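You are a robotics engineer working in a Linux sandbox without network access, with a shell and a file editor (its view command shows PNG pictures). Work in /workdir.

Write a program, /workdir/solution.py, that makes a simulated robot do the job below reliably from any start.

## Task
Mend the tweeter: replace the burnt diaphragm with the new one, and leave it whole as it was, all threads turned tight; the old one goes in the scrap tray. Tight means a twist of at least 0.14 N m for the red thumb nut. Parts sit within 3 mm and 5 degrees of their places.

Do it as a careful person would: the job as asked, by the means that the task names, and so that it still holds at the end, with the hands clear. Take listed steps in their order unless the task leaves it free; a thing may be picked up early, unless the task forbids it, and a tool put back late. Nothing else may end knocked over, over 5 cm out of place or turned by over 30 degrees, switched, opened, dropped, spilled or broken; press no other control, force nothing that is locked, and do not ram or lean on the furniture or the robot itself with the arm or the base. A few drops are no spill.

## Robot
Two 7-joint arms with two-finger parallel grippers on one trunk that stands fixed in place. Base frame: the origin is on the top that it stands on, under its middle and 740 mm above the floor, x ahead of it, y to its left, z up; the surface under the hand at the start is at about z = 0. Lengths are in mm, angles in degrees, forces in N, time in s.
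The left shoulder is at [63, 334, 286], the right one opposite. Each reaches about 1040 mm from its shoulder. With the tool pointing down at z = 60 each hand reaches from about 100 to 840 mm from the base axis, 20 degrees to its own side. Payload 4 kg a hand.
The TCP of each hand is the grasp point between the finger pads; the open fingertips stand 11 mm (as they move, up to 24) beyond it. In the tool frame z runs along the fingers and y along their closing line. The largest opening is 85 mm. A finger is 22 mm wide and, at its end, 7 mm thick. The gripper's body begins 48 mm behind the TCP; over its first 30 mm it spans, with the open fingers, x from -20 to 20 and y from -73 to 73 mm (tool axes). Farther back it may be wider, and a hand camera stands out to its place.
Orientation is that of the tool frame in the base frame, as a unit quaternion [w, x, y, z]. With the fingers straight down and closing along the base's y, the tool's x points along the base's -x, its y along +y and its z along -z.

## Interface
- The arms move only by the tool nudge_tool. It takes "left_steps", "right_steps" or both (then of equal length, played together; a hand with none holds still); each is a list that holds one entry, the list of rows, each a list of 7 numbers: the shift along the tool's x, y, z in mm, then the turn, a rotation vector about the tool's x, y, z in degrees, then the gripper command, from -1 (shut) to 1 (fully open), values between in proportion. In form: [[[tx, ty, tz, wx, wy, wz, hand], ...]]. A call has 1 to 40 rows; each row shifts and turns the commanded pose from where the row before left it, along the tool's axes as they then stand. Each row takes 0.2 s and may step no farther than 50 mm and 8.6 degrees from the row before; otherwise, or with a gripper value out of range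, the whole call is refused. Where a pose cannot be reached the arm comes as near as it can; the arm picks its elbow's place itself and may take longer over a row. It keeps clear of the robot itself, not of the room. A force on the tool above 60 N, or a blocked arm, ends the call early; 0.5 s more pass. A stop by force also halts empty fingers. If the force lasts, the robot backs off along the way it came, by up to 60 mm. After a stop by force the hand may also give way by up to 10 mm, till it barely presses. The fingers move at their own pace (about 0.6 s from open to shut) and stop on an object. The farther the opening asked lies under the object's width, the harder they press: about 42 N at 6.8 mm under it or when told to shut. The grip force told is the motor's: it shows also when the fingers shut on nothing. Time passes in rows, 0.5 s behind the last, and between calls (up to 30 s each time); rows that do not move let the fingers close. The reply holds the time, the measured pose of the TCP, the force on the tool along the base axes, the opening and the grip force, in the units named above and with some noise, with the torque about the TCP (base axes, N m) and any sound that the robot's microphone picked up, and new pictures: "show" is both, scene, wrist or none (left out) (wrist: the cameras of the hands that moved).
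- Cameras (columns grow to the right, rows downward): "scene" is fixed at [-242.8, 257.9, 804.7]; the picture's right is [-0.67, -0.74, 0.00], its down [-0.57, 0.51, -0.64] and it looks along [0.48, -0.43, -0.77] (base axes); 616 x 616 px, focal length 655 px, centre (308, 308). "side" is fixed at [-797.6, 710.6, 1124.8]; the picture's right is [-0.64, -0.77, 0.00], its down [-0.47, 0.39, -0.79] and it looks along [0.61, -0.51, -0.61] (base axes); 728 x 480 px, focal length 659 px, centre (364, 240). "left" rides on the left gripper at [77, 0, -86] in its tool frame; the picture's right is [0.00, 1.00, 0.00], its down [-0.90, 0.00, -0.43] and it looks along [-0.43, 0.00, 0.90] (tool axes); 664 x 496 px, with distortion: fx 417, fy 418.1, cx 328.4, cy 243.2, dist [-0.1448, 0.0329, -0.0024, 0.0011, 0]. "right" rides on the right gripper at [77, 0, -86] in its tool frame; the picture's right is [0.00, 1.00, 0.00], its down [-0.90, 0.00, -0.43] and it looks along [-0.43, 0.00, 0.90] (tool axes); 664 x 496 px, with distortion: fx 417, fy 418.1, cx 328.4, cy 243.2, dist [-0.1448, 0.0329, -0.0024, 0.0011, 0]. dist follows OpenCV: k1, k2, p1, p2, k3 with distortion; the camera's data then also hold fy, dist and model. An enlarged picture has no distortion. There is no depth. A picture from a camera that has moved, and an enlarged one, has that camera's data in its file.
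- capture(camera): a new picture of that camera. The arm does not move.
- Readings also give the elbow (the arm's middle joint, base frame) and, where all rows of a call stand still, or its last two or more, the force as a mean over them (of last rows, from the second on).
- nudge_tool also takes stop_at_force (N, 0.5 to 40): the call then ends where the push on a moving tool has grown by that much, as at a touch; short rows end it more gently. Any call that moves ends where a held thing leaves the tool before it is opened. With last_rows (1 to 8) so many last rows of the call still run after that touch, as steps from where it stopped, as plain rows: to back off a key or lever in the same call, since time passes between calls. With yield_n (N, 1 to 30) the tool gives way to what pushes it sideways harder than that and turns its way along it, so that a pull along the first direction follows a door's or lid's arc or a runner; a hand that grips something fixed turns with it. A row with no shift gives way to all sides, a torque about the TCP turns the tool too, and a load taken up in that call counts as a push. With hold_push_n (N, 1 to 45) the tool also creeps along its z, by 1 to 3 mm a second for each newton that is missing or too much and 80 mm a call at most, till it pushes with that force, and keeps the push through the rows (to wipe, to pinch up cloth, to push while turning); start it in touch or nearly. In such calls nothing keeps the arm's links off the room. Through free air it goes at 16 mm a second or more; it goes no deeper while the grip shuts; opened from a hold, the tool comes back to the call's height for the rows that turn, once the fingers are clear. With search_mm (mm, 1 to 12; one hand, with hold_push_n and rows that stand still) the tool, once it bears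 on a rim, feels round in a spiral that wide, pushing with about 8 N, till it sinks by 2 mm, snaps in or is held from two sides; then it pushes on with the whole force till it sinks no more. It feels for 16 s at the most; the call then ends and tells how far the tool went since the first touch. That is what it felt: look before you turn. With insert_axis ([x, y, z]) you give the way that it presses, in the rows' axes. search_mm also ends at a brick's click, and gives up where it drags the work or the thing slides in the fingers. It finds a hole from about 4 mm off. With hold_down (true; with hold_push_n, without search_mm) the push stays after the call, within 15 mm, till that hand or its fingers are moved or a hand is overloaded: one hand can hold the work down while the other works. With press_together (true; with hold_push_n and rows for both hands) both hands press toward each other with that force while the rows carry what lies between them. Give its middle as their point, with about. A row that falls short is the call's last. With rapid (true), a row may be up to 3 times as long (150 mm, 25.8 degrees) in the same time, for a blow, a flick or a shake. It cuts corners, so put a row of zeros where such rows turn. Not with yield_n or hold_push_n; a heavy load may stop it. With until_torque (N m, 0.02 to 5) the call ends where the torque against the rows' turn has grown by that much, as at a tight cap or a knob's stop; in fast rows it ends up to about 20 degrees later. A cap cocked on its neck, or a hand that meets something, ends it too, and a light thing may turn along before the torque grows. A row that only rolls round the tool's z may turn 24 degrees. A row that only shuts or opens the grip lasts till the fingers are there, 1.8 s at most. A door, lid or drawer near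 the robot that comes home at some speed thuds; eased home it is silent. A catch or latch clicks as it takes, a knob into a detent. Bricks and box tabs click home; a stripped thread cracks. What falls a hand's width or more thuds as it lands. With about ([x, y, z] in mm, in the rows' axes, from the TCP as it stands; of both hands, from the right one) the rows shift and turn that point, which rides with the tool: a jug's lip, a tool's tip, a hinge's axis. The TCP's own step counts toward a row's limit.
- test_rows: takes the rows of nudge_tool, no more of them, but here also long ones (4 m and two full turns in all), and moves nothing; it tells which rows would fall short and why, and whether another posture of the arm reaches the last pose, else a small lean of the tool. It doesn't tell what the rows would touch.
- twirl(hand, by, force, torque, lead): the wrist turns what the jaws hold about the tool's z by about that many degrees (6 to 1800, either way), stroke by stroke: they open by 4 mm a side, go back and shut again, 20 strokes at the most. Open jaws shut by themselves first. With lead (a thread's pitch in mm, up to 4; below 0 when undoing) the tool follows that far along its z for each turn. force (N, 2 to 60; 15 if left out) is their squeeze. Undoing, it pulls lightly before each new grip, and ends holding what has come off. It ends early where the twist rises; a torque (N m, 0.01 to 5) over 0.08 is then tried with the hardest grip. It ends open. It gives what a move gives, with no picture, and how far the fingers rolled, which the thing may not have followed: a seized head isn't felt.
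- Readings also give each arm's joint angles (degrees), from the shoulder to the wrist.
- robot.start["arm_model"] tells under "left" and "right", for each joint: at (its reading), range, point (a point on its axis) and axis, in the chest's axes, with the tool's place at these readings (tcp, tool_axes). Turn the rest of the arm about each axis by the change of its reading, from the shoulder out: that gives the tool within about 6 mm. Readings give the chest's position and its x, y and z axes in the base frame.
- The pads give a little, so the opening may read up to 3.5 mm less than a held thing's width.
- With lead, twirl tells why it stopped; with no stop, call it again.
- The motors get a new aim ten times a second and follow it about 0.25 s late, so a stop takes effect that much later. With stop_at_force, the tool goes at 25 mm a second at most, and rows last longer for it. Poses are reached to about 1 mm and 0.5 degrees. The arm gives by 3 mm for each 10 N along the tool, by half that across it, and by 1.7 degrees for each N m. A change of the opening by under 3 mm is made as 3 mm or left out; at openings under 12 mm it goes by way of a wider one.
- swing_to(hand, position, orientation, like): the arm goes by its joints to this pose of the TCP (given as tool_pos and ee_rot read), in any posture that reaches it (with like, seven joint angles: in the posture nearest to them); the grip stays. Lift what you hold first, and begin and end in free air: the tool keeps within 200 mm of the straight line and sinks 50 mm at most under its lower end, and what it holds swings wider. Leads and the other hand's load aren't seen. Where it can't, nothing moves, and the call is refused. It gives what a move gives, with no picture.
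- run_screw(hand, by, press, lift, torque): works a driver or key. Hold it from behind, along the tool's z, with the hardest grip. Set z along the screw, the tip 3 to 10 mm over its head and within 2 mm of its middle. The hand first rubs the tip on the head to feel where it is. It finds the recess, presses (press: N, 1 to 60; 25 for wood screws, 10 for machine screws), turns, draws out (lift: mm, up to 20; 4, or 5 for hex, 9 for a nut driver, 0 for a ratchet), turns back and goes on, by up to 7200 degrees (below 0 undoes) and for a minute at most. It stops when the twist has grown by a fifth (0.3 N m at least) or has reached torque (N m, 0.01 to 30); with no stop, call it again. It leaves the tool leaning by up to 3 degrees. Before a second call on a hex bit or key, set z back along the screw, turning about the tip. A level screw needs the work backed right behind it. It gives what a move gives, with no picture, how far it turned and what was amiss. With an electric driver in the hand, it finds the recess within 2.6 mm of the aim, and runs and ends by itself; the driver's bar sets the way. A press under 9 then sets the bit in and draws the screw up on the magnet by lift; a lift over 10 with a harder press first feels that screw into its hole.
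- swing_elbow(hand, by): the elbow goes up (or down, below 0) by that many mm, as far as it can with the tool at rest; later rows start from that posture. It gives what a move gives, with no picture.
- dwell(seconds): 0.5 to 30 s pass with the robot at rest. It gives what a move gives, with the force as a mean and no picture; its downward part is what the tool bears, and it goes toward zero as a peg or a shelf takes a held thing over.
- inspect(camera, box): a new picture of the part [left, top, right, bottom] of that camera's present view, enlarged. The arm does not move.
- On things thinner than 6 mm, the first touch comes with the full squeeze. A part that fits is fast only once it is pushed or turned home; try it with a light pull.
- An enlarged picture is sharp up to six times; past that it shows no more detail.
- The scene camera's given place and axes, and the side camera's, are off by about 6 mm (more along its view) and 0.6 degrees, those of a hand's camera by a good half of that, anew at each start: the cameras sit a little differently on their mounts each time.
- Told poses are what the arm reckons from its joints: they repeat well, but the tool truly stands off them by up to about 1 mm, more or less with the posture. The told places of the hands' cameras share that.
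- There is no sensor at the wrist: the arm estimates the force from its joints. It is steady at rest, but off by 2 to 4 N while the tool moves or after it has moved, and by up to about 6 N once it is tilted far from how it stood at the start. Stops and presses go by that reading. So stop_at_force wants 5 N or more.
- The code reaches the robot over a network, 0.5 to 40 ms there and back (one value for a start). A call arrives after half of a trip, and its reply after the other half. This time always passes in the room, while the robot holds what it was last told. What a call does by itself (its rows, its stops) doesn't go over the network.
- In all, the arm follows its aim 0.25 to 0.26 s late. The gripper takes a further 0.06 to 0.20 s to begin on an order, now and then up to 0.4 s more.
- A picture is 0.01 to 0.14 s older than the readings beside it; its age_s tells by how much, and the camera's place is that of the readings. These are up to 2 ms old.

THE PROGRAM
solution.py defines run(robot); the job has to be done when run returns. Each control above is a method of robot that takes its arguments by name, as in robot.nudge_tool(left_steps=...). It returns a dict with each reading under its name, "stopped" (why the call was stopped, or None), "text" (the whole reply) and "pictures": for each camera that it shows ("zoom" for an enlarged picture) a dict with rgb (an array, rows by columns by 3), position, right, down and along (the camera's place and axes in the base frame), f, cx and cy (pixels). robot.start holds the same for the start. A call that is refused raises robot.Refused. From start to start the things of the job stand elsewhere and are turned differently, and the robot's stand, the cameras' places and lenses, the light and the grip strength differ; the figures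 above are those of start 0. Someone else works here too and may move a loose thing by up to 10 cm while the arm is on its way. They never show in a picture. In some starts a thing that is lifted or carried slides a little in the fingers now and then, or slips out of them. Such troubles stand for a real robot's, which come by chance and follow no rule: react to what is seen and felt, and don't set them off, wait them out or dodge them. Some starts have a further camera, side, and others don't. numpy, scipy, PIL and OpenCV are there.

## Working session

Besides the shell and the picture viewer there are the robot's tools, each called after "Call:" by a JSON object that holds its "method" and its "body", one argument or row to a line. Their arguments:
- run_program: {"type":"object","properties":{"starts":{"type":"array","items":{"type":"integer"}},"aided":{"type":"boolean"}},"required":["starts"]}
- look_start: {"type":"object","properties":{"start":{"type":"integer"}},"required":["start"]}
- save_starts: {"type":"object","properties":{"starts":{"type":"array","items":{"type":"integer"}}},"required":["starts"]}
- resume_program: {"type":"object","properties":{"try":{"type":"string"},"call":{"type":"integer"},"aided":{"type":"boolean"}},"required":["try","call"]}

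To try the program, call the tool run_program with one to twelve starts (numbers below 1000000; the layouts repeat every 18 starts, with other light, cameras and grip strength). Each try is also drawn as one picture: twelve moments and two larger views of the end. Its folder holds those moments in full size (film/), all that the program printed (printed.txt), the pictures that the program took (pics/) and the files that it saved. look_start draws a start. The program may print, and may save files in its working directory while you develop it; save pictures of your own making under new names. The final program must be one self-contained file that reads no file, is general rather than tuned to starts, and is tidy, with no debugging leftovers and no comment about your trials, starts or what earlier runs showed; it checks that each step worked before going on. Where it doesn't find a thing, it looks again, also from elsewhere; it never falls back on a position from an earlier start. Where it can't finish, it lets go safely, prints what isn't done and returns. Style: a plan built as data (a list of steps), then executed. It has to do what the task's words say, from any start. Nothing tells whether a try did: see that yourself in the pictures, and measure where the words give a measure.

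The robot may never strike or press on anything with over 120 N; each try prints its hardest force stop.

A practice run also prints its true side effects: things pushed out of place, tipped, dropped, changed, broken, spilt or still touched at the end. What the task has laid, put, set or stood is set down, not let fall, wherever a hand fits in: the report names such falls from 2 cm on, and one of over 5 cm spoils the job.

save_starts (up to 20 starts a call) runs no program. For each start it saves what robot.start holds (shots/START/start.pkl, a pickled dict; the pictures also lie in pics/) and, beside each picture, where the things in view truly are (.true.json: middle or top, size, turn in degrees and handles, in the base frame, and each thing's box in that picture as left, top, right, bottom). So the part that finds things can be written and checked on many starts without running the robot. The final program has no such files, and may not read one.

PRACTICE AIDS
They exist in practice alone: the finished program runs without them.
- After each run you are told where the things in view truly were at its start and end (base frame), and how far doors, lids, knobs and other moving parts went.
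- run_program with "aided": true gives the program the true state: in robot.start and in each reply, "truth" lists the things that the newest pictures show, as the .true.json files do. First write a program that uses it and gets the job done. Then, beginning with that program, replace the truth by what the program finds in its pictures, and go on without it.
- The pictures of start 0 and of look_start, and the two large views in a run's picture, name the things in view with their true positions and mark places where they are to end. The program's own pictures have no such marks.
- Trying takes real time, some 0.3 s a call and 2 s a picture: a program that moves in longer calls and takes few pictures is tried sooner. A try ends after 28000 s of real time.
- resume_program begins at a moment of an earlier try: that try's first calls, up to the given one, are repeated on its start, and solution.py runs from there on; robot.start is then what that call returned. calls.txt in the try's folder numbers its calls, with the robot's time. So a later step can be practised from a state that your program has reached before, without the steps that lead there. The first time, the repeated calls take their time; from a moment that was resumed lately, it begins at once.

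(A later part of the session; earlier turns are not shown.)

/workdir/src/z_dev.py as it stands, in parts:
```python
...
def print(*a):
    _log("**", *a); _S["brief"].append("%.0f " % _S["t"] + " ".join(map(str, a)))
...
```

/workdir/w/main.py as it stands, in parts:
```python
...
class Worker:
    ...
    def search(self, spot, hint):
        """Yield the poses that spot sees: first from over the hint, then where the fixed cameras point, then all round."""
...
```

```bash
cd /workdir; echo ---23; w/lg 011_start23 380 470 | grep -v approach | head -48; echo ---30; w/lg 011_start30 446 492 | grep -v approach
```

```text
---23
 388.4 #222 >check_grip [-0.39,0.0,21.51] yaw -0.2 tilt 0.0 at [471.17,-109.2,109.39] yaw 107.8 tilt 0.2
 388.4 #223 refine RING [471.2,-109.43,109.39] yaw 107.8 tilt 0.2 match 0.91
 388.4 #223 grip [-0.61,-0.04,21.51] yaw -0.2 tilt 0.0 lean 0.0 at [471.2,-109.43,109.39] yaw 107.8 tilt 0.2
 388.4 #223 TRUE clamp ring [471.0,-109.0,115.0] -72.0 0 [110.0,121.0]
 388.4 #224 refine mate [457.51,-64.13,-0.01] yaw 107.4 tilt 0.0 match 0.90
 388.4 #224 line_up [457.37,-63.54,82.51] az 107.4
 388.4 #224 TRUE tweeter magnet [457.0,-64.0,43.0] -72.0 0 [0.0,86.0]
 388.4 #224 TRUE clamp ring [471.0,-109.0,116.0] -72.0 0 [110.0,121.0]
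 395.9 #230 lower 3.49
 395.9 #230 ** land 3.49
 398.6 #233 >check_grip [-0.61,-0.04,21.51] yaw -0.2 tilt 0.0 at [472.12,-109.39,109.69] yaw 107.7 tilt 0.3
 398.6 #234 refine RING [471.78,-109.75,109.68] yaw 107.7 tilt 0.3 match 0.79
 398.6 #234 grip [-0.68,-0.51,21.65] yaw -0.2 tilt 1.4 lean -1.4 at [471.69,-109.6,109.54] yaw 107.7 tilt 1.6
 398.6 #234 TRUE clamp ring [472.0,-109.0,116.0] -65.0 2 [109.0,122.0]
 398.6 #235 refine mate [457.09,-64.23,0.0] yaw 107.4 tilt 0.0 match 0.95
 398.6 #235 line_up [457.22,-62.94,82.63] az 107.4
 398.6 #235 TRUE tweeter magnet [457.0,-64.0,43.0] -72.0 0 [0.0,86.0]
 398.6 #235 TRUE clamp ring [472.0,-109.0,116.0] -65.0 2 [109.0,122.0]
 406.1 #241 lower 4.59
 406.1 #241 ** land 4.59
 408.7 #244 >check_grip [-0.68,-0.51,21.65] yaw -0.2 tilt 1.4 at [471.15,-109.07,108.77] yaw 107.7 tilt 0.1
 408.7 #245 refine RING [471.46,-109.08,108.78] yaw 107.7 tilt 0.1 match 0.91
 408.7 #245 grip [-0.78,-0.22,21.64] yaw -0.2 tilt 1.4 lean -1.4 at [471.46,-109.08,108.78] yaw 107.7 tilt 0.1
 408.7 #245 TRUE clamp ring [472.0,-108.0,115.0] -65.0 0 [109.0,121.0]
 408.7 #246 refine mate [457.19,-64.27,-0.01] yaw 107.4 tilt 0.0 match 0.92
 408.7 #246 line_up [457.01,-62.97,82.62] az 107.4
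 408.7 #246 TRUE tweeter magnet [457.0,-64.0,43.0] -72.0 0 [0.0,86.0]
 408.7 #246 TRUE clamp ring [472.0,-109.0,115.0] -65.0 0 [109.0,121.0]
 416.5 #252 lower -0.14
 416.5 #252 ** land -0.14
 416.5 #252 let_go clamp ring [457.29,-65.51,60.89] yaw 107.8 tilt 0.1
 418.8 #254 >check_seated clamp ring [457.29,-65.51,60.89] yaw 107.8 tilt 0.1
 426.1 #260 refine RING [457.16,-65.36,59.9] yaw 107.4 tilt 1.6 match 0.94
 426.1 #260 TRUE clamp ring [458.0,-65.0,67.0] -65.0 1 [61.0,73.0]
 426.1 #260 ** 10. put the cover back
 426.1 #260 >pick_upright cover
 426.1 #260 >reach_for cover
 430.4 #262 >measure cover [518.8,-197.08,0.0] yaw 106.4 tilt 0.0
 430.4 #263 refine COVER [519.08,-197.38,-0.0] yaw 106.3 tilt 0.0 match 0.79
 430.4 #263 TRUE tweeter cover [519.0,-197.0,19.0] -73.0 0 [0.0,38.0]
 434.9 #266 ** the jaws did not close on the cover
 437.2 #268 >pick_upright cover
 437.2 #268 >reach_for cover
 437.2 #268 >find cover
 440.6 #271 spot_part [('0.84',[450.0,-194.0,0.0],0),('0.67',[459.0,-212.0,0.0],0),('0.49',[618.0,-89.0,0.0],0)]
 440.6 #271 spot_part [('0.78',[456.0,-200.0,66.0],0),('0.54',[474.0,-209.0,66.0],0),('0.50',[639.0,-107.0,66.0],0)]
 440.6 #271 >examine cover [519.08,-197.38,-0.0] yaw 106.3 tilt 0.0
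 448.3 #277 lying COVER from [ 450. -194. 8.] [450.45,-200.02,0.08] yaw -74.1 tilt 1.3 match 0.53
---30
 449.5 #260 refine RING [235.38,-158.18,62.0] yaw 76.6 tilt 0.8 match 0.98
 449.5 #260 TRUE clamp ring [236.0,-159.0,68.0] -109.0 0 [62.0,73.0]
 449.5 #260 ** 10. put the cover back
 449.5 #260 >pick_upright cover
 449.5 #260 >reach_for cover
 455.0 #262 >measure cover [329.99,8.82,0.0] yaw 40.4 tilt 0.0
 455.0 #263 refine COVER [330.0,8.75,-0.0] yaw 40.5 tilt 0.0 match 0.69
 455.0 #263 TRUE tweeter cover [330.0,8.0,19.0] -140.0 0 [0.0,38.0]
 466.9 #271 >check_grip [0.7,0.0,51.0] yaw -90.1 tilt 0.1 at [175.59,-143.56,128.1] yaw 76.4 tilt 0.1
 466.9 #272 refine COVER [175.53,-143.18,128.1] yaw 76.4 tilt 0.1 match 0.72
 466.9 #272 grip [0.55,-0.35,51.0] yaw -90.0 tilt 0.1 lean -0.1 at [175.53,-143.18,128.1] yaw 76.4 tilt 0.1
 466.9 #272 TRUE tweeter cover [176.0,-144.0,147.0] -104.0 0 [128.0,166.0]
 466.9 #273 refine mate [235.42,-157.99,-0.0] yaw 75.0 tilt 0.0 match 0.71
 466.9 #273 line_up [234.85,-158.2,107.01] az -15.1
 466.9 #273 TRUE tweeter magnet [234.0,-159.0,43.0] -104.0 0 [0.0,86.0]
 466.9 #273 TRUE tweeter cover [176.0,-144.0,147.0] -104.0 0 [128.0,166.0]
 477.3 #279 lower 29.29
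 477.3 #279 ** land 29.29
 480.4 #282 >check_grip [0.55,-0.35,51.0] yaw -90.0 tilt 0.1 at [176.22,-143.01,128.0] yaw 75.1 tilt 0.2
 480.4 #283 refine COVER [176.04,-142.73,128.0] yaw 75.3 tilt 0.2 match 0.66
 480.4 #283 grip [0.29,-0.58,51.0] yaw -90.3 tilt 0.1 lean -0.1 at [176.04,-142.73,128.0] yaw 75.3 tilt 0.2
 480.4 #283 TRUE tweeter cover [176.0,-144.0,147.0] -105.0 1 [127.0,167.0]
 480.4 #284 refine mate [235.46,-157.71,-0.01] yaw 75.0 tilt 0.0 match 0.72
 480.4 #284 line_up [235.06,-158.2,107.01] az -15.3
 480.4 #284 TRUE tweeter magnet [234.0,-159.0,43.0] -104.0 0 [0.0,86.0]
 480.4 #284 TRUE tweeter cover [177.0,-144.0,147.0] -105.0 1 [128.0,167.0]
 490.7 #290 lower 28.99
 490.7 #290 ** land 28.99
```

```bash
cd /workdir; echo ---29; w/lg 011_start29 335 397 | grep -v "approach\|>"; w/lg 011_start29 389 397 all | grep nudge; echo ---20;  w/lg 011_start20 464 482 all | grep -v "approach\|>\|TRUE"
```

```text
---29
 342.0 #187 refine NEW_DIAPHRAGM [601.11,-72.46,5.71] yaw -0.0 tilt 16.6 match 0.91
 342.0 #187 TRUE new diaphragm [598.0,-71.0,16.0] 10.0 17 [-3.0,35.0]
 354.0 #196 refine NEW_DIAPHRAGM [454.75,-136.03,96.4] yaw 95.6 tilt 0.1 match 0.62
 354.0 #196 grip [0.41,0.79,28.64] yaw 25.7 tilt 0.0 lean -0.0 at [453.81,-134.76,98.86] yaw 95.6 tilt 0.1
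 354.0 #196 TRUE new diaphragm [454.0,-136.0,108.0] 105.0 2 [97.0,119.0]
 354.0 #197 refine POLE [429.46,-95.02,-0.0] yaw 121.5 tilt 0.0 match 0.80
 354.0 #197 line_up [429.0,-95.79,77.64] az 121.5
 354.0 #197 TRUE tweeter magnet [429.0,-95.0,43.0] -59.0 0 [0.0,86.0]
 354.0 #197 TRUE new diaphragm [454.0,-136.0,108.0] 105.0 2 [97.0,119.0]
 361.7 #203 lower 2.36
 361.7 #203 ** land 2.36
 361.7 #203 let_go new diaphragm [429.5,-94.36,51.36] yaw 95.6 tilt 0.4
 371.3 #211 refine NEW_DIAPHRAGM [430.88,-95.69,49.79] yaw 121.5 tilt 0.7 match 0.97
 371.3 #211 TRUE new diaphragm [430.0,-95.0,60.0] 105.0 0 [50.0,69.0]
 371.3 #211 ** 9. put the clamp ring back
 375.4 #214 refine RING [329.92,-222.33,-0.02] yaw 21.8 tilt 0.0 match 0.99
 375.4 #214 TRUE clamp ring [329.0,-222.0,6.0] -158.0 0 [0.0,11.0]
 387.9 #223 refine RING [454.66,-135.52,108.78] yaw 121.4 tilt 0.1 match 0.97
 387.9 #223 grip [-1.73,0.73,22.63] yaw -0.2 tilt 0.0 lean 0.0 at [454.66,-135.52,108.78] yaw 121.4 tilt 0.1
 387.9 #223 TRUE clamp ring [454.0,-135.0,115.0] -59.0 1 [109.0,121.0]
 387.9 #224 refine mate [430.29,-95.78,-0.0] yaw 121.5 tilt 0.0 match 0.95
 387.9 #224 line_up [428.76,-94.69,83.63] az 121.5
 387.9 #224 TRUE tweeter magnet [429.0,-95.0,43.0] -59.0 0 [0.0,86.0]
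 387.9 #224 TRUE clamp ring [454.0,-135.0,115.0] -59.0 0 [109.0,121.0]
 395.9 #230 lower 5.87
 395.9 #230 ** land 5.87
 389.3 #225 nudge r 2 [428.2,-94.0,131.0] F [0.0,-0.7,0.4] g 58.0 34.9 
 392.2 #226 nudge r 8 [428.7,-94.0,103.5] F [-0.8,0.4,0.3] g 58.0 34.9 
 393.1 #227 nudge r 2 [427.8,-94.8,97.7] F [-0.5,0.3,0.4] g 58.0 34.7 
 393.8 #228 nudge r 1 [428.6,-94.8,95.6] F [-0.8,0.6,0.6] g 58.0 34.9 
 394.5 #229 nudge r 1 [429.6,-95.0,92.1] F [-1.3,0.7,1.0] g 58.0 35.2 
 395.9 #230 nudge r 7 [429.8,-94.3,89.5] F [-1.3,0.5,1.6] g 58.0 35.3 TOUCH 
 396.9 #231 nudge r 2 [429.8,-94.4,98.7] F [-0.3,0.2,0.2] g 58.0 35.0 
---20
 466.2 #278 nudge r 27 [374.8,-19.6,141.7] F [0.8,-0.5,0.8] g 21.3 22.2 
 466.2 #279 refine NUT [380.25,-17.08,113.11] yaw -88.6 tilt 0.2 match 0.27
 466.2 #279 grip [-5.63,-0.71,35.84] yaw -66.9 tilt 5.7 lean 5.7 at [380.3,-17.97,105.87] yaw -88.6 tilt 5.8
 466.2 #280 refine mate [396.97,-61.38,-0.0] yaw 120.3 tilt 0.0 match 0.74
 466.2 #280 line_up [370.13,-19.28,120.22] az -155.2
 467.3 #281 nudge r 1 [368.7,-21.4,142.2] F [1.6,1.4,0.0] g 21.3 22.3 
 468.4 #282 nudge r 3 [370.9,-19.3,133.7] F [-0.4,0.3,0.9] g 21.3 22.1 
 469.4 #283 nudge r 2 [370.1,-18.7,129.5] F [-0.5,-1.0,0.4] g 21.3 22.2 
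 470.1 #284 nudge r 1 [370.4,-20.1,127.3] F [-0.3,-0.4,0.7] g 21.3 21.4 
 470.8 #285 nudge r 1 [370.2,-18.7,123.7] F [-0.7,-1.3,1.9] g 21.3 22.0 
 472.2 #286 nudge r 4 [370.1,-18.8,116.1] F [-0.6,-0.1,0.0] g 21.3 22.2 
 472.2 #286 lower -inf
 472.2 #286 ** land -inf
 473.1 #287 nudge r 2 [369.9,-18.9,130.9] F [-0.7,-0.4,-0.9] g 21.3 22.5 
 474.6 #289 nudge r 3 [373.0,-19.5,149.4] F [-1.1,-0.2,1.4] g 21.3 22.1 
 474.6 #290 refine NUT [374.91,-19.88,113.26] yaw -88.1 tilt 0.3 match 0.68
 474.6 #290 grip [1.12,-1.45,28.99] yaw -66.9 tilt 0.0 lean 0.0 at [370.14,-22.48,120.64] yaw -88.1 tilt 5.4
 474.6 #291 refine mate [396.77,-61.76,-0.0] yaw 120.3 tilt 0.0 match 0.80
 474.6 #291 line_up [372.49,-17.65,112.99] az -155.2
 475.6 #292 nudge r 1 [370.8,-19.8,149.8] F [0.9,-0.1,0.0] g 21.3 21.9 
 477.4 #293 nudge r 6 [371.9,-18.6,126.8] F [0.9,1.2,0.5] g 21.3 22.3 
 478.3 #294 nudge r 2 [371.8,-17.3,122.5] F [0.2,-0.8,2.3] g 21.3 22.3 
 479.1 #295 nudge r 1 [371.7,-18.4,119.2] F [-0.5,0.6,0.8] g 21.3 22.1 
 479.8 #296 nudge r 1 [371.9,-18.3,116.6] F [-0.4,1.1,0.5] g 21.3 21.7 
 481.1 #297 nudge r 4 [371.6,-17.7,112.9] F [-1.9,-0.2,0.6] g 21.3 22.1 TOUCH 
 481.1 #297 lower -0.09
 481.1 #297 ** land -0.09
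```

```bash
cd /workdir; w/lg 011_start20 440 475 | grep -v approach | grep -i "true red\|grip\|refine NUT" | awk '!/,7.0\]/' ; cat > w/st.py <<'E'
import re,glob,sys,collections,numpy as np
run=sys.argv[1]
M=collections.defaultdict(list)
for f in sorted(glob.glob(f'/workdir/runs/{run}_*/log.txt')):
    L=open(f).read().split('\n'); ctx=None; prev=[]
    for i,l in enumerate(L):
        m=re.search(r' >(\w+)',l)
        if m: ctx=m.group(1); 
        if ' grip [' in l: 
            ctx='line_up'; a=eval(re.search(r'grip (\[.*?\])',l).group(1)); b=eval(re.search(r'grip (\[.*?\])',g0).group(1)); d=np.subtract(a,b)
            M['slide'].append((f.split('/')[3][4:],l.split()[0],d.round(1).tolist(),re.search(r'lean (\S+)',l).group(1))) if np.linalg.norm(d)>1.7 else None
        if '>check_grip' in l: g0=l
        m=re.search(r'(refine|lying) (\w+) .*match (\S+)',l)
        if m: M[(ctx,m.group(1)[0],m.group(2))].append(float(m.group(3)))
        m=re.search(r'nudge . \d+ (\[.*?\]) F (\[.*?\])',l)
        if m: prev.append((eval(m.group(1))[2],eval(m.group(2))[2]))
        m=re.search(r'pull (\w+)',l)
        if m:
            k=-1 if m.group(1)=='True' else -2
            M['pull'+m.group(1)].append((round(prev[k][0]-prev[k-1][0],1),prev[k][1]))
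for k,v in M.items():
    if k=='slide': print(k,*v,sep='\n  ')
    elif isinstance(k,str): print(k,'rise',np.percentile([a for a,b in v],(0,10,50,90,100)).round(1),'F',np.percentile([b for a,b in v],(0,10,50,90,100)).round(1))
    else: print(*k,len(v),np.percentile(v,(0,10,50,100)).round(2))
E
python3 w/st.py 011; grep "calib" runs/011_start18/log.txt | cut -c1-120; head -3 runs/011_start18/calls.txt; tail -2 runs/011_start18/calls.txt | cut -c1-200
```

```text
 451.4 #268 refine NUT [501.25,-64.69,0.0] yaw 97.9 tilt 0.0 match 1.00
 466.2 #278 >check_grip [-0.17,0.0,28.6] yaw -66.9 tilt 0.0 at [375.02,-19.57,113.1] yaw -88.6 tilt 0.2
 466.2 #279 refine NUT [380.25,-17.08,113.11] yaw -88.6 tilt 0.2 match 0.27
 466.2 #279 grip [-5.63,-0.71,35.84] yaw -66.9 tilt 5.7 lean 5.7 at [380.3,-17.97,105.87] yaw -88.6 tilt 5.8
 466.2 #279 TRUE red thumb nut [375.0,-20.0,120.0] -171.0 1 [113.0,126.0]
 466.2 #280 TRUE red thumb nut [375.0,-20.0,120.0] -171.0 1 [113.0,127.0]
 474.6 #289 >check_grip [-5.63,-0.71,35.84] yaw -66.9 tilt 5.7 at [375.33,-19.26,113.19] yaw -88.1 tilt 0.3
 474.6 #290 refine NUT [374.91,-19.88,113.26] yaw -88.1 tilt 0.3 match 0.68
 474.6 #290 grip [1.12,-1.45,28.99] yaw -66.9 tilt 0.0 lean 0.0 at [370.14,-22.48,120.64] yaw -88.1 tilt 5.4
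 474.6 #290 TRUE red thumb nut [371.0,-21.0,127.0] -170.0 5 [120.0,135.0]
 474.6 #291 TRUE red thumb nut [371.0,-21.0,127.0] -170.0 5 [120.0,135.0]
None r NUT_PAIR 48 [0.83 0.87 0.9  0.94]
measure r NUT 51 [0.09 0.95 0.99 1.  ]
pullFalse rise [0.  0.  0.  0.1 0.2] F [-10.9 -10.4  -7.7  -4.9  -3.5]
pullTrue rise [0.  2.2 3.1 3.6 3.8] F [-7.4 -1.6 -0.2  0.8  1. ]
measure r COVER 27 [0.68 0.7  0.77 0.84]
measure r RING 23 [0.79 0.86 0.97 1.  ]
measure r OLD_DIAPHRAGM 22 [0.47 0.79 0.86 0.92]
examine l OLD_DIAPHRAGM 2 [0.86 0.86 0.86 0.87]
find r mate 6 [0.31 0.34 0.62 0.73]
examine l NEW_DIAPHRAGM 11 [0.68 0.86 0.92 0.95]
measure r NEW_DIAPHRAGM 14 [0.76 0.86 0.91 0.95]
check_grip r NEW_DIAPHRAGM 11 [0.58 0.62 0.84 0.88]
line_up r POLE 11 [0.76 0.78 0.82 0.86]
check_seated r NEW_DIAPHRAGM 11 [0.72 0.76 0.94 0.99]
check_grip r RING 19 [0.57 0.7  0.94 0.98]
line_up r mate 67 [0.6  0.68 0.73 0.99]
check_seated r RING 11 [0.75 0.79 0.94 1.  ]
check_grip r COVER 26 [0.3  0.6  0.65 0.74]
check_seated r COVER 11 [0.7  0.74 0.79 0.85]
check_grip r NUT 22 [0.27 0.86 0.96 1.  ]
check_seated r NUT 20 [0.82 0.91 0.97 1.  ]
slide
  ('start20', '466.2', [-5.5, -0.7, 7.2], '5.7')
  ('start20', '474.6', [6.8, -0.7, -6.9], '0.0')
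  ('start20', '622.8', [1.1, -1.3, 0.0], '-0.0')
  ('start21', '598.8', [1.7, 0.5, 0.0], '-0.1')
  ('start29', '354.0', [0.5, 0.8, -2.5], '-0.0')
  ('start29', '551.2', [-2.2, 0.6, 0.0], '-0.1')
  ('start29', '696.4', [-1.6, 0.7, 0.0], '-0.1')
  ('start30', '586.6', [0.0, -0.1, 3.9], '-0.1')
  ('start30', '822.8', [1.7, -0.4, 0.0], '-0.3')
  ('start30', '971.8', [2.0, -0.3, 0.0], '-0.1')
  ('start31', '433.5', [-1.9, 1.9, 0.0], '-0.1')
  ('start31', '477.2', [-2.3, 0.6, 0.0], '-0.2')
  ('start31', '643.1', [-2.7, 0.3, 0.0], '0.1')
examine l COVER 4 [0.09 0.09 0.31 0.63]
examine r mate 4 [0.31 0.31 0.35 0.39]
examine l NUT 9 [0.   0.   0.88 0.98]
set_aside r mate 4 [0.59 0.59 0.6  0.77]
  22.6 #13   calib [-0.0, -0.01, 5.14, -0.02, -0.0, -0.0] [169.8, -102.02, 0.0] yaw 66.0 tilt 0.0 miss 0.1
  26.1 #17   calib [-0.01, 0.63, 5.17, 0.06, -0.63, -0.04] [173.49, -100.88, 0.0] yaw 66.0 tilt 0.0 miss 0.6
  29.2 #21   calib [2.02, 0.22, 5.26, 0.06, -0.62, -0.04] [171.59, -101.8, 0.0] yaw 66.0 tilt 0.0 miss 0.8
  34.1 #25   calib [2.13, 0.24, 5.35, 0.08, -0.63, -0.03] [171.55, -101.88, 0.0] yaw 66.0 tilt 0.0 miss 1.0
 373.9 #202   calib [0.01, 0.01, -3.9, -0.01, -0.03, -0.0] [171.51, -105.81, 0.0] yaw 65.7 tilt 0.0 miss 0.2
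 379.6 #206   calib [1.98, -2.85, -2.79, 0.01, 0.33, 0.01] [173.39, -100.98, 0.0] yaw 66.0 tilt 0.0 miss 2.1
 383.2 #210   calib [0.24, -0.73, -1.06, 0.53, 0.37, -0.02] [171.51, -100.88, 0.0] yaw 65.9 tilt 0.0 miss 4.6
 389.0 #214   calib [0.2, -0.18, -0.22, 0.55, 0.31, 0.03] [171.41, -101.49, 0.0] yaw 65.7 tilt 0.0 miss 5.7
1 0.1 s capture
2 0.1 s capture
3 1.2 s nudge_tool
453 967.2 s nudge_tool
454 967.2 s capture
```

```bash
cd /workdir; ls; wc -l src/*; cat w/build; cat src/a_geom.py src/b_shapes.py
```

```text
__pycache__
bak
pics
runs
shots
solution.py
src
start0
w
   93 src/a_geom.py
  110 src/b_shapes.py
  219 src/c_view.py
  108 src/d_find.py
  214 src/e_arm.py
   96 src/f_bench.py
  408 src/g_job.py
  322 src/h_steps.py
   84 src/z_dev.py
 1654 total
#!/bin/bash
cd /workdir
if [ "$1" = final ]; then cat src/[a-y]_*.py > solution.py; else cat src/[a-z]_*.py $1 > solution.py; fi
python3 -m py_compile solution.py && wc -l solution.py
"""Mend the tweeter: swap its burnt diaphragm for the new one and screw it together again.

Lengths are in mm, angles in degrees. A pose is a 4 x 4 matrix in the base frame; a part's own frame has
its origin in the middle of its underside and z along its axis.
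"""
import math
from collections import Counter, namedtuple
from dataclasses import dataclass

import cv2
import numpy as np
from scipy.optimize import least_squares
from scipy.spatial.transform import Rotation


class Trouble(Exception):
    """A step did not work out."""


# ---------------------------------------------------------------- geometry

UP = np.array([0.0, 0.0, 1.0])


def turn(vector):
    return Rotation.from_rotvec(np.asarray(vector, float), degrees=True).as_matrix()


def pose(position=(0, 0, 0), axes=np.eye(3)):
    matrix = np.eye(4)
    matrix[:3, :3], matrix[:3, 3] = axes, position
    return matrix


def upright(x, y, z=0.0, yaw=0.0):
    return pose((x, y, z), turn(UP * yaw))


def shifted(matrix, by):
    return pose(matrix[:3, 3] + by, matrix[:3, :3])


def inverse(matrix):
    return pose(-matrix[:3, :3].T @ matrix[:3, 3], matrix[:3, :3].T)


def apply(matrix, points):
    return np.asarray(points, float) @ matrix[:3, :3].T + matrix[:3, 3]


def unit(vector):
    return vector / (np.linalg.norm(vector, axis=-1, keepdims=True) + 1e-12)


def wrap(angle, period=360.0):
    return (angle + period / 2) % period - period / 2


def bearing(vector):
    return math.degrees(math.atan2(vector[1], vector[0]))


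def heading(angle):
    return np.array([math.cos(math.radians(angle)), math.sin(math.radians(angle)), 0.0])


def between(a, b):
    """The angle between two vectors."""
    return math.degrees(math.atan2(np.linalg.norm(np.cross(a, b)), a @ b))


def apart(a, b):
    """The horizontal distance between two poses."""
    return float(np.linalg.norm(a[:2, 3] - b[:2, 3]))


def tilt_vector(axis):
    """The shortest turn that takes the vertical to the given axis."""
    hinge = np.cross(UP, axis)
    angle = math.degrees(math.atan2(np.linalg.norm(hinge), axis[2]))
    return angle * (unit(hinge) if np.linalg.norm(hinge) > 1e-9 else heading(0))


def tilt(matrix):
    return float(np.linalg.norm(tilt_vector(matrix[:3, 2])))


def yaw_of(matrix):
    return bearing(turn(-tilt_vector(matrix[:3, 2])) @ matrix[:3, 0])


def levelled(matrix, z):
    return upright(*matrix[:2, 3], z, yaw_of(matrix))


# ---------------------------------------------------------------- the parts

STUD_RADIUS = 49.0
STUD_TIP = 86.0
PLATE = 56.0


class Shape:
    """A solid made of columns; each is its x offset and its layers (bottom, top, inner radius, outer radius)."""

    def __init__(self, colour, *columns):
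        self.colour, self.columns = colour, columns
        self.layers = np.array([(x, *layer) for x, layers in columns for layer in layers], float)
        self.height = self.layers[:, 2].max()
        self.radius = (abs(self.layers[:, 0]) + self.layers[:, 4]).max()
        self.round = not self.layers[:, 0].any()
        corners = Counter((x, z, r) for x, z0, z1, r0, r1 in self.layers for z in (z0, z1) for r in (r0, r1) if r)
        points, tangents = [], []
        for x, z, r in (corner for corner, count in corners.items() if count % 2):
            angles = np.linspace(0, 2 * np.pi, int(np.clip(4 * r, 24, 100)), endpoint=False)
            points.append(np.c_[x + r * np.cos(angles), r * np.sin(angles), np.full_like(angles, z)])
            tangents.append(np.c_[-np.sin(angles), np.cos(angles), np.zeros_like(angles)])
        self.rims, self.rim_tangents = np.vstack(points), np.vstack(tangents)

    def columns_at(self, x, z):
        return [(x + dx, [(z + z0, z + z1, *radii) for z0, z1, *radii in layers]) for dx, layers in self.columns]

    def hides(self, points, eye):
        """Which of the points lie behind this solid as seen from the eye; all in its own frame."""
        rays = eye - points
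        rays[abs(rays[:, 2]) < 1e-6, 2] = 1e-6
        hidden = np.zeros(len(points), bool)
        for x, z0, z1, inner, outer in self.layers:
            ends = np.sort((np.array([[z0 + 0.05], [z1 - 0.05]]) - points[:, 2]) / rays[:, 2], axis=0).clip(0, 1)
            start, way = points[:, :2] - (x, 0), rays[:, :2]
            nearest = np.clip(-(start * way).sum(1) / ((way * way).sum(1) + 1e-9), *ends)
            radii = [np.linalg.norm(start + way * at[:, None], axis=1) for at in (nearest, *ends)]
            hidden |= (ends[1] > ends[0]) & (radii[0] < outer - 0.05) & (np.maximum(*radii[1:]) > inner + 0.05)
        return hidden

    def outline(self, eye):
        """Points on the edges that show from the eye, and the edges' directions there."""
        points, tangents = [self.rims], [self.rim_tangents]
        for x, z0, z1, _, outer in self.layers:
            sight = eye[:2] - (x, 0)
            if np.linalg.norm(sight) > outer:
                spread = math.degrees(math.acos(outer / np.linalg.norm(sight)))
                heights = np.arange(z0 + 0.75, z1, 1.5)[:, None] * UP
                for side in (-spread, spread):
                    points.append((x, 0, 0) + outer * heading(bearing(sight) + side) + heights)
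                    tangents.append(np.tile(UP, (len(heights), 1)))
        points, tangents = np.vstack(points), np.vstack(tangents)
        shown = ~self.hides(points, eye)
        return points[shown], tangents[shown]


EAR = [(0, 22, 3.5, 10.5)]
STUD = [(PLATE, STUD_TIP - 2, 0, 3), (STUD_TIP - 2, STUD_TIP, 0, 1.9)]
STUDS = [(STUD_RADIUS, STUD), (-STUD_RADIUS, STUD)]
FRAME = [(0, 7, 21, 22), (7, 13.3, 0, 25), (13.3, 17, 21, 25)]

NUT = Shape("red", (0, [(0, 3, 3.3, 7), (3, 13, 3.3, 10.7)]))
RING = Shape("yellow", (0, [(0, 5, 25.5, 29), (5, 11, 18, 29)]))
NEW_DIAPHRAGM = Shape("blue", (0, FRAME + [(13.3, 13.6, 0, 19.1)]))
OLD_DIAPHRAGM = Shape("dark", (0, FRAME))
COVER = Shape("grey", (0, [(0, 21, 0, 40), (21, 37, 0, 12.6)]), (STUD_RADIUS, EAR), (-STUD_RADIUS, EAR))
MAGNET = Shape("any", (0, [(8, 50, 0, 61), (50, 55.5, 24.5, 60)]), *STUDS)
POLE = Shape("any", (0, [(50, 55.5, 24.5, 60)]), (0, [(50, 55.6, 0, 20.6)]))

DIAPHRAGM_SEAT, RING_SEAT, COVER_SEAT, NUT_SEAT = 49.0, 61.0, 56.0, 78.0
NUT_PAIR = Shape("red", *NUT.columns_at(STUD_RADIUS, NUT_SEAT), *NUT.columns_at(-STUD_RADIUS, NUT_SEAT))


@dataclass(eq=False)
class Part:
    name: str
    shape: Shape
    width: float  # across the jaws
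    grip_height: float  # of the fingertips over its underside
    seat: tuple  # x and z in the tweeter's frame
    mate: Shape  # what it goes onto, in the tweeter's frame
    engagement: float  # how far it must rise from its seat to be free
    match: float  # the least share of its edges that a picture of it shows
    seated: bool = True
    lost: bool = False  # its pose is only a hint of where to look
    pose: np.ndarray = None

    @property
    def middle(self):
        return apply(self.pose, UP * self.shape.height / 2)


def make_nut(name, x):
    mate = Shape("any", (x, [(COVER_SEAT, NUT_SEAT, *EAR[0][2:])]), (x, STUD))
    return Part(name, NUT, 22, 4, (x, NUT_SEAT), mate, 8, 0.6)


def make_parts():
    in_place = Shape("blue", *NEW_DIAPHRAGM.columns_at(0, DIAPHRAGM_SEAT))
    clamped = Shape("any", *RING.columns_at(0, RING_SEAT), *STUDS)
    return {part.name: part for part in (
        make_nut("first nut", STUD_RADIUS),
        make_nut("second nut", -STUD_RADIUS),
        Part("cover", COVER, 26, 27, (0, COVER_SEAT), clamped, 30, 0.42),
        Part("clamp ring", RING, 58, 2.2, (0, RING_SEAT), in_place, 7, 0.6),
        Part("burnt diaphragm", OLD_DIAPHRAGM, 50, 9.7, (0, DIAPHRAGM_SEAT), POLE, 11, 0.5),
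        Part("new diaphragm", NEW_DIAPHRAGM, 50, 9.7, (0, DIAPHRAGM_SEAT), POLE, 11, 0.55, seated=False),
    )}
```

```bash
cd /workdir; cat src/c_view.py src/d_find.py
```

```text
# ---------------------------------------------------------------- pictures

class View:
    """A picture with its camera; fix corrects the camera's told place and axes, gains its colours."""

    def __init__(self, picture, fix=np.zeros(6), gains=np.ones(3)):
        self.picture = picture
        told = Rotation.from_matrix(np.array([picture[k] for k in ("right", "down", "along")], float).T).as_matrix()
        self.eye = np.asarray(picture["position"], float) + told @ fix[:3]
        self.axes = told @ turn(fix[3:])
        self.rgb = np.asarray(picture["rgb"], np.float32) / 255 * gains.astype(np.float32)
        self.size = np.array(self.rgb.shape[1::-1])
        self.cache = {}

    def project(self, points):
        picture = self.picture
        local = (np.asarray(points, float) - self.eye) @ self.axes
        depth = np.maximum(local[..., 2], 1e-3)
        x, y = np.clip(local[..., 0] / depth, -1.5, 1.5), np.clip(local[..., 1] / depth, -1.5, 1.5)
        if picture.get("dist") is not None:
            k1, k2, p1, p2, k3 = picture["dist"]
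            r2 = x * x + y * y
            radial = 1 + r2 * (k1 + r2 * (k2 + r2 * k3))
            x, y = (x * radial + 2 * p1 * x * y + p2 * (r2 + 2 * x * x),
                    y * radial + 2 * p2 * x * y + p1 * (r2 + 2 * y * y))
        fy = picture.get("fy") or picture["f"]
        return np.stack([picture["cx"] + picture["f"] * x, picture["cy"] + fy * y], -1) - 0.5

    def inside(self, pixels, margin=0):
        return ((pixels >= margin) & (pixels <= self.size - 1 - margin)).all(-1)

    def scale(self, point):
        """Pixels for each mm at that point."""
        return self.picture["f"] / max((point - self.eye) @ self.axes[:, 2], 1.0)

    def mask(self, colour):
        if colour not in self.cache:
            hue, saturation, value = cv2.split(cv2.cvtColor(cv2.GaussianBlur(self.rgb, (0, 0), 0.7), cv2.COLOR_RGB2HSV))
            middle, spread, palest, fullest, darkest, brightest = COLOURS[colour]
            self.cache[colour] = ((abs(wrap(hue - middle)) <= spread) & (saturation >= palest) & (saturation <= fullest)
                                  & (value >= darkest) & (value <= brightest)).astype(np.float32)
        return self.cache[colour]

    def gradients(self):
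        """The picture's slopes along its columns and rows, in Lab colours."""
        if "gradients" not in self.cache:
            lab = cv2.GaussianBlur(cv2.cvtColor(self.rgb.clip(0, 1), cv2.COLOR_RGB2Lab), (0, 0), 1.0)
            self.cache["gradients"] = [cv2.Scharr(lab, -1, *order, scale=1 / 32) for order in ((1, 0), (0, 1))]
        return self.cache["gradients"]

    def edge_strength(self, pixels, normals, colour):
        """How strong an edge runs through each pixel, across its normal and next to the given colour."""
        if ("near", colour) not in self.cache:
            self.cache["near", colour] = cv2.GaussianBlur(cv2.dilate(self.mask(colour), np.ones((7, 7))), (0, 0), 1.0)
        by_column, by_row = (sample(slope, pixels) for slope in self.gradients())
        across = np.linalg.norm(by_column * normals[..., :1] + by_row * normals[..., 1:], axis=-1)
        along = np.linalg.norm(by_row * normals[..., :1] - by_column * normals[..., 1:], axis=-1)
        return np.maximum(across - along, 0) * sample(self.cache["near", colour], pixels)


# Hue and its spread, least and most saturation, least and most brightness, with the table's colour made WOOD.
WOOD = np.array([0.76, 0.655, 0.53])
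COLOURS = {
    "any": (0, 180, 0, 1, 0, 99),
    "table": (32, 9, 0.21, 0.5, 0.42, 99),
    "red": (1, 13, 0.32, 1, 0.12, 99),
    "yellow": (46, 8, 0.45, 1, 0.25, 99),
    "blue": (216, 18, 0.28, 1, 0.1, 99),
    "slate": (200, 40, 0.03, 0.28, 0.3, 99),
    "grey": (0, 180, 0, 0.15, 0.25, 99),
    "dark": (0, 180, 0, 0.6, 0, 0.36),
}


def sample(image, pixels):
    pixels = np.asarray(pixels, np.float32)
    return cv2.remap(image, pixels[..., 0], pixels[..., 1], cv2.INTER_LINEAR, borderValue=0)


# ---------------------------------------------------------------- fitting a shape to its edges

EDGE = 1.2


def shown_edges(shape, place, view, others):
    """The shape's edge points that the view shows past the other (shape, pose) pairs, with their normals."""
    points, tangents = shape.outline(apply(inverse(place), view.eye))
    world = apply(place, points)
    pixels = view.project(world)
    shown = view.inside(pixels, 3)
    for other, other_place in others:
        back = inverse(other_place)
        shown &= ~other.hides(apply(back, world), apply(back, view.eye))
    along = unit(view.project(apply(place, points + 0.1 * tangents)) - pixels)
    return points[shown], np.c_[-along[:, 1], along[:, 0]][shown]


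def sweep(shape, place, views, shifts, yaws=(0,), others=()):
    """The pose, among the given shifts and turns about the part's axis, whose edges match the pictures best."""
    best, best_score = place, -1.0
    for yaw in sorted(yaws, key=abs):
        trial = place @ upright(0, 0, 0, yaw)
        scores = np.zeros(len(shifts))
        for view in views:
            points, normals = shown_edges(shape, trial, view, others)
            if len(points) >= 10:
                pixels = view.project(apply(trial, points)[None] + shifts[:, None])
                strength = view.edge_strength(pixels, normals[None], shape.colour)
                scores += (strength / (strength + 2 * EDGE)).mean(1)
        if scores.max() > best_score + 1e-3:
            best, best_score = shifted(trial, shifts[scores.argmax()]), scores.max()
    return best


def grid(reach, step, u=(1, 0, 0), v=(0, 1, 0)):
    a, b = (k.reshape(-1, 1) for k in np.meshgrid(*[np.arange(-reach, reach + step / 2, step)] * 2))
    return (a * u + b * v)[np.hypot(a, b)[:, 0] <= reach + step / 2]


def layered(shifts, direction, depths):
    return np.vstack([shifts + depth * direction for depth in depths])


def refine(shape, place, views, slack, frame=np.eye(3), others=(), reaches=(1.6, 1.0, 0.6, 0.4)):
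    """Pull the shape onto the nearest edges. slack tells how far it may shift along and turn about the frame's axes.

    Returns the pose and the share of its edges that were found where it puts them.
    """
    slack = np.maximum(slack, 1e-3)
    middle = apply(place, UP * shape.height / 2)

    def moved(change):
        spin = turn(frame @ change[3:])
        return pose(middle + frame @ change[:3] + spin @ (place[:3, 3] - middle), spin @ place[:3, :3])

    change, found = np.zeros(6), []
    for reach in reaches:
        rows, misses, weights, found = [], [], [], []
        for view in views:
            points, normals = shown_edges(shape, moved(change), view, others)
            if len(points) < 10:
                continue
            scale = view.scale(middle)
            pixels = view.project(apply(moved(change), points))
            offsets = np.linspace(-1, 1, 25) * max(1.5 * reach * scale, 2.0)
            strength = view.edge_strength(pixels[:, None] + offsets[:, None] * normals[:, None], normals[:, None],
                                          shape.colour)
            before, here, after = strength[:, :-2], strength[:, 1:-1], strength[:, 2:]
            peaks = np.where((here >= before) & (here > after), here / (here + 2 * EDGE), 0)
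            index = np.arange(len(points)), (peaks * np.exp(-(offsets[1:-1] / offsets[-1]) ** 2)).argmax(1)
            bend = np.minimum(before[index] - 2 * here[index] + after[index], -1e-6)
            offset = offsets[1:-1][index[1]] + (offsets[1] - offsets[0]) * (before[index] - after[index]) / (2 * bend)
            clear = (peaks[index] > 0) & (here[index] > EDGE / 2)
            rows.append(np.array([((view.project(apply(moved(change + step), points)) - pixels) * normals).sum(1)
                                  for step in 0.1 * np.eye(6)]).T / (0.1 * scale))
            misses.append(np.where(clear, offset / scale, 0))
            weights.append(clear * peaks[index])
            found.append(clear & (abs(offset) < max(0.45 * scale, 1.0)))
        if not rows:
            return place, 0.0
        rows, misses, weights = np.vstack(rows), np.concatenate(misses), np.concatenate(weights)
        step = np.zeros(6)
        for _ in range(6):
            robust = weights / (1 + ((misses - rows @ step) / (0.5 * reach)) ** 2) ** 2
            step = np.linalg.solve(rows.T @ (rows * robust[:, None]) + np.diag(slack ** -2.0),
                                   rows.T @ (robust * misses) - change / slack ** 2)
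        change = change + step
    return moved(change), float(np.concatenate(found).mean())


def blob_middle(shape, near, views):
    """Where near that point the views agree on a patch of the shape's colour and size."""
    points = layered(grid(24, 2) + (*near[:2], 0), UP, np.arange(4, 105, 2))
    scores = np.ones(len(points))
    for view in views:
        size = shape.layers[shape.layers[:, 0] == 0, 4].max() * view.scale(near) / 4
        small = cv2.resize(view.mask(shape.colour), None, fx=0.25, fy=0.25, interpolation=cv2.INTER_AREA)
        disc = cv2.getStructuringElement(cv2.MORPH_ELLIPSE, (2 * int(0.9 * size) + 1,) * 2)
        filled = cv2.morphologyEx(small, cv2.MORPH_CLOSE, disc, borderValue=0)
        patch = cv2.GaussianBlur(filled, (0, 0), 0.7 * size) - cv2.GaussianBlur(filled, (0, 0), 1.4 * size)
        scores *= np.maximum(sample(patch, (view.project(points)[:, None] - 1.5) / 4)[:, 0], 0)
    return points[scores.argmax()]


def fit_lying(shape, near, views, others):
    """The pose of a part near that point, however it lies: upright, leaning, on its side or upside down."""
    blob, flat = blob_middle(shape, near, views), np.array([*near[:2], 4 + shape.height / 2])
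    guesses = [(flat, 0, 1, 9), (flat, 180, 1, 9), (blob, 0, 1, 6), (blob, 15, 6, 4.5), (blob, 32, 8, 4.5),
               (blob, 90, 12, 4.5), (blob, 148, 8, 4.5), (blob, 165, 6, 4.5), (blob, 180, 1, 6)]
    fits = []
    for middle, slant, count, reach in guesses:
        for direction in np.arange(count) * 360 / count:
            axes = turn(heading(direction) * slant)
            place = pose(middle - axes[:, 2] * shape.height / 2, axes)
            if not shape.round:
                place = sweep(shape, place, views, layered(grid(reach, 2), UP, (-4, 0, 4)), range(-90, 90, 6), others)
            place = sweep(shape, place, views, layered(grid(reach, 1.5), UP, np.arange(-6, 6.1, 1.5)), others=others)
            slack = (4, 4, 4, 12, 12, 12)
            fits.append(refine(shape, place, views, slack, others=others, reaches=(2.5, 1.8, 1.2, 0.8, 0.5)))
    return max(fits, key=lambda fit: fit[1] - 0.003 * min(tilt(fit[0]), 15))


def calibrate(sightings):
    """The fix of a hand camera that makes its sightings (view, pose) of the nut pair agree, and the tweeter's pose."""
    nuts = np.array([(side * STUD_RADIUS, 0, NUT_SEAT + NUT.height) for side in (1, -1)])
    seen = [(apply(place, nuts) - view.eye) @ view.axes for view, place in sightings]
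    told = [View(view.picture) for view, _ in sightings]

    def misses(guess):
        fix, world = guess[:6], apply(upright(guess[6], guess[7], 0, guess[8]), nuts)
        errors = [(((world - view.eye) @ view.axes - fix[:3]) @ turn(fix[3:]) - local) / (0.3, 0.3, 0.7)
                  for view, local in zip(told, seen)]
        return np.concatenate([np.ravel(errors), fix / (3, 3, 5, 0.35, 0.35, 0.35)])

    last = sightings[-1][1]
    result = least_squares(misses, [0] * 6 + [*last[:2, 3], yaw_of(last)])
    return result.x[:6], upright(*result.x[6:8], 0, result.x[8]), float(abs(result.fun[:-6]).max())


# ---------------------------------------------------------------- spotting things by their colours

CELL = 3.0
CELLS = np.stack(np.meshgrid(np.arange(-120, 1000, CELL), np.arange(-800, 800, CELL), indexing="ij"), -1)
TRAY_SIZE = np.array([150.0, 120.0, 30.0])


def cell_of(point):
    index = np.rint((np.asarray(point)[..., :2] - CELLS[0, 0]) / CELL).astype(int).clip(0, np.array(CELLS.shape[:2]) - 1)
    return index[..., 0], index[..., 1]


def within(point, radius):
    return np.linalg.norm(CELLS - point[:2], axis=-1) <= radius


def from_above(view, colour, z):
    """Where the view shows that colour, mapped onto the level z."""
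    if ("level", z) not in view.cache:
        view.cache["level", z] = view.project(np.dstack([CELLS, np.full(CELLS.shape[:2], z)])).astype(np.float32)
    return sample(view.mask(colour), view.cache["level", z])


def white_balance(picture):
    """The gains that give the table top, the commonest warm colour ahead of the robot, the colour WOOD."""
    view = View(picture)
    ahead = CELLS[(abs(CELLS[..., 0] - 350) < 300) & (abs(CELLS[..., 1]) < 400)]
    pixels = view.project(np.c_[ahead, np.zeros(len(ahead))])
    columns, rows = np.rint(pixels[view.inside(pixels)]).astype(int).T
    colours = view.rgb[rows, columns]
    red, green, blue = colours.T
    warm = colours[(red > 0.3) & (green < red) & (blue < green) & (blue < 0.82 * red) & (green > 0.66 * red)]
    if len(warm) < 300:
        return np.ones(3)
    return WOOD / np.median(warm[warm[:, 0] >= np.percentile(warm[:, 0], 30)], axis=0)


def share(image, kernel):
    kernel = np.asarray(kernel, np.float32)
    return cv2.filter2D(image, -1, kernel / kernel.sum(), borderType=cv2.BORDER_CONSTANT)


def offsets_to(reach):
    steps = np.arange(-math.ceil(reach / CELL), math.ceil(reach / CELL) + 1) * CELL
    return np.stack(np.meshgrid(steps, steps, indexing="ij"), -1)


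def band(inner, outer, middle=(0, 0)):
    radii = np.linalg.norm(offsets_to(outer + np.linalg.norm(middle)) - middle, axis=-1)
    return (radii >= inner) & (radii <= outer)


def box(size, yaw):
    local = offsets_to(np.hypot(*size[:2]) / 2 + 25) @ turn(UP * yaw)[:2, :2]
    return (abs(local) - size[:2] / 2).max(-1)


def best_places(scores, z, yaws=(0,), count=3, least=0.0):
    """The (score, pose) pairs at the highest peaks of a stack of maps, one map for each yaw."""
    scores = np.reshape(scores, (len(yaws), *CELLS.shape[:2]))
    top, found = scores.max(0), []
    while len(found) < count and top.max() > least:
        index = np.unravel_index(top.argmax(), top.shape)
        found.append((float(top[index]), upright(*CELLS[index], z, yaws[scores[:, index[0], index[1]].argmax()])))
        top[within(CELLS[index], 20)] = 0
    return found


def surroundings(view, radius):
    """How much of the ground round each place is table, board, tray or metal rather than printed paper."""
    ground = np.maximum(from_above(view, "table", 0), from_above(view, "slate", 0))
    return share(ground, band(radius + 10, radius + 45))


def spot_tweeter(view):
    red = share(from_above(view, "red", 88), band(0, 7))
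    body = share(from_above(view, "grey", 78), band(0, 33)) * surroundings(view, 61)
    yaws = np.arange(0, 180, 6)
    scores = []
    for yaw in yaws:
        dx, dy = np.rint(heading(yaw)[:2] * STUD_RADIUS / CELL).astype(int)
        scores.append(body * np.minimum(np.roll(red, (dx, dy), (0, 1)), np.roll(red, (-dx, -dy), (0, 1))))
    return best_places(scores, 0, yaws, least=0.1)


def spot_tray(view):
    evidence = from_above(view, "red", 28) - from_above(view, "table", 28)
    yaws = np.arange(0, 180, 4)
    edges = [box(TRAY_SIZE, yaw) for yaw in yaws]
    scores = [share(evidence, edge <= 0) - 0.5 * share(evidence, (edge > 0) & (edge < 20)) for edge in edges]
    return best_places(scores, 0, yaws, count=1, least=0.55)


def spot_magnet(view):
    table = from_above(view, "table", 50)
    scores = (1 - share(table, band(0, 55))) * share(np.maximum(table, from_above(view, "slate", 50)), band(66, 85))
    return best_places(scores * (1 - share(from_above(view, "red", 50), band(0, 55))), 0, least=0.35)


def spot_part(view, shape, z):
    """Where a part of that shape may lie, either way up, with its underside at z."""
    outer = shape.layers[shape.layers[:, 0] == 0, 4].max()
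    inner = {RING: 21, NEW_DIAPHRAGM: 20}.get(shape, 0)
    colour = from_above(view, shape.colour, z + min(0.85 * shape.height, 22))
    scores = share(cv2.dilate(colour, np.ones((2, 2))), band(inner, outer)) - share(colour, band(outer + 8, outer + 17))
    return best_places(scores * (0.6 + 0.4 * surroundings(view, outer)), z, least=0.25)
```

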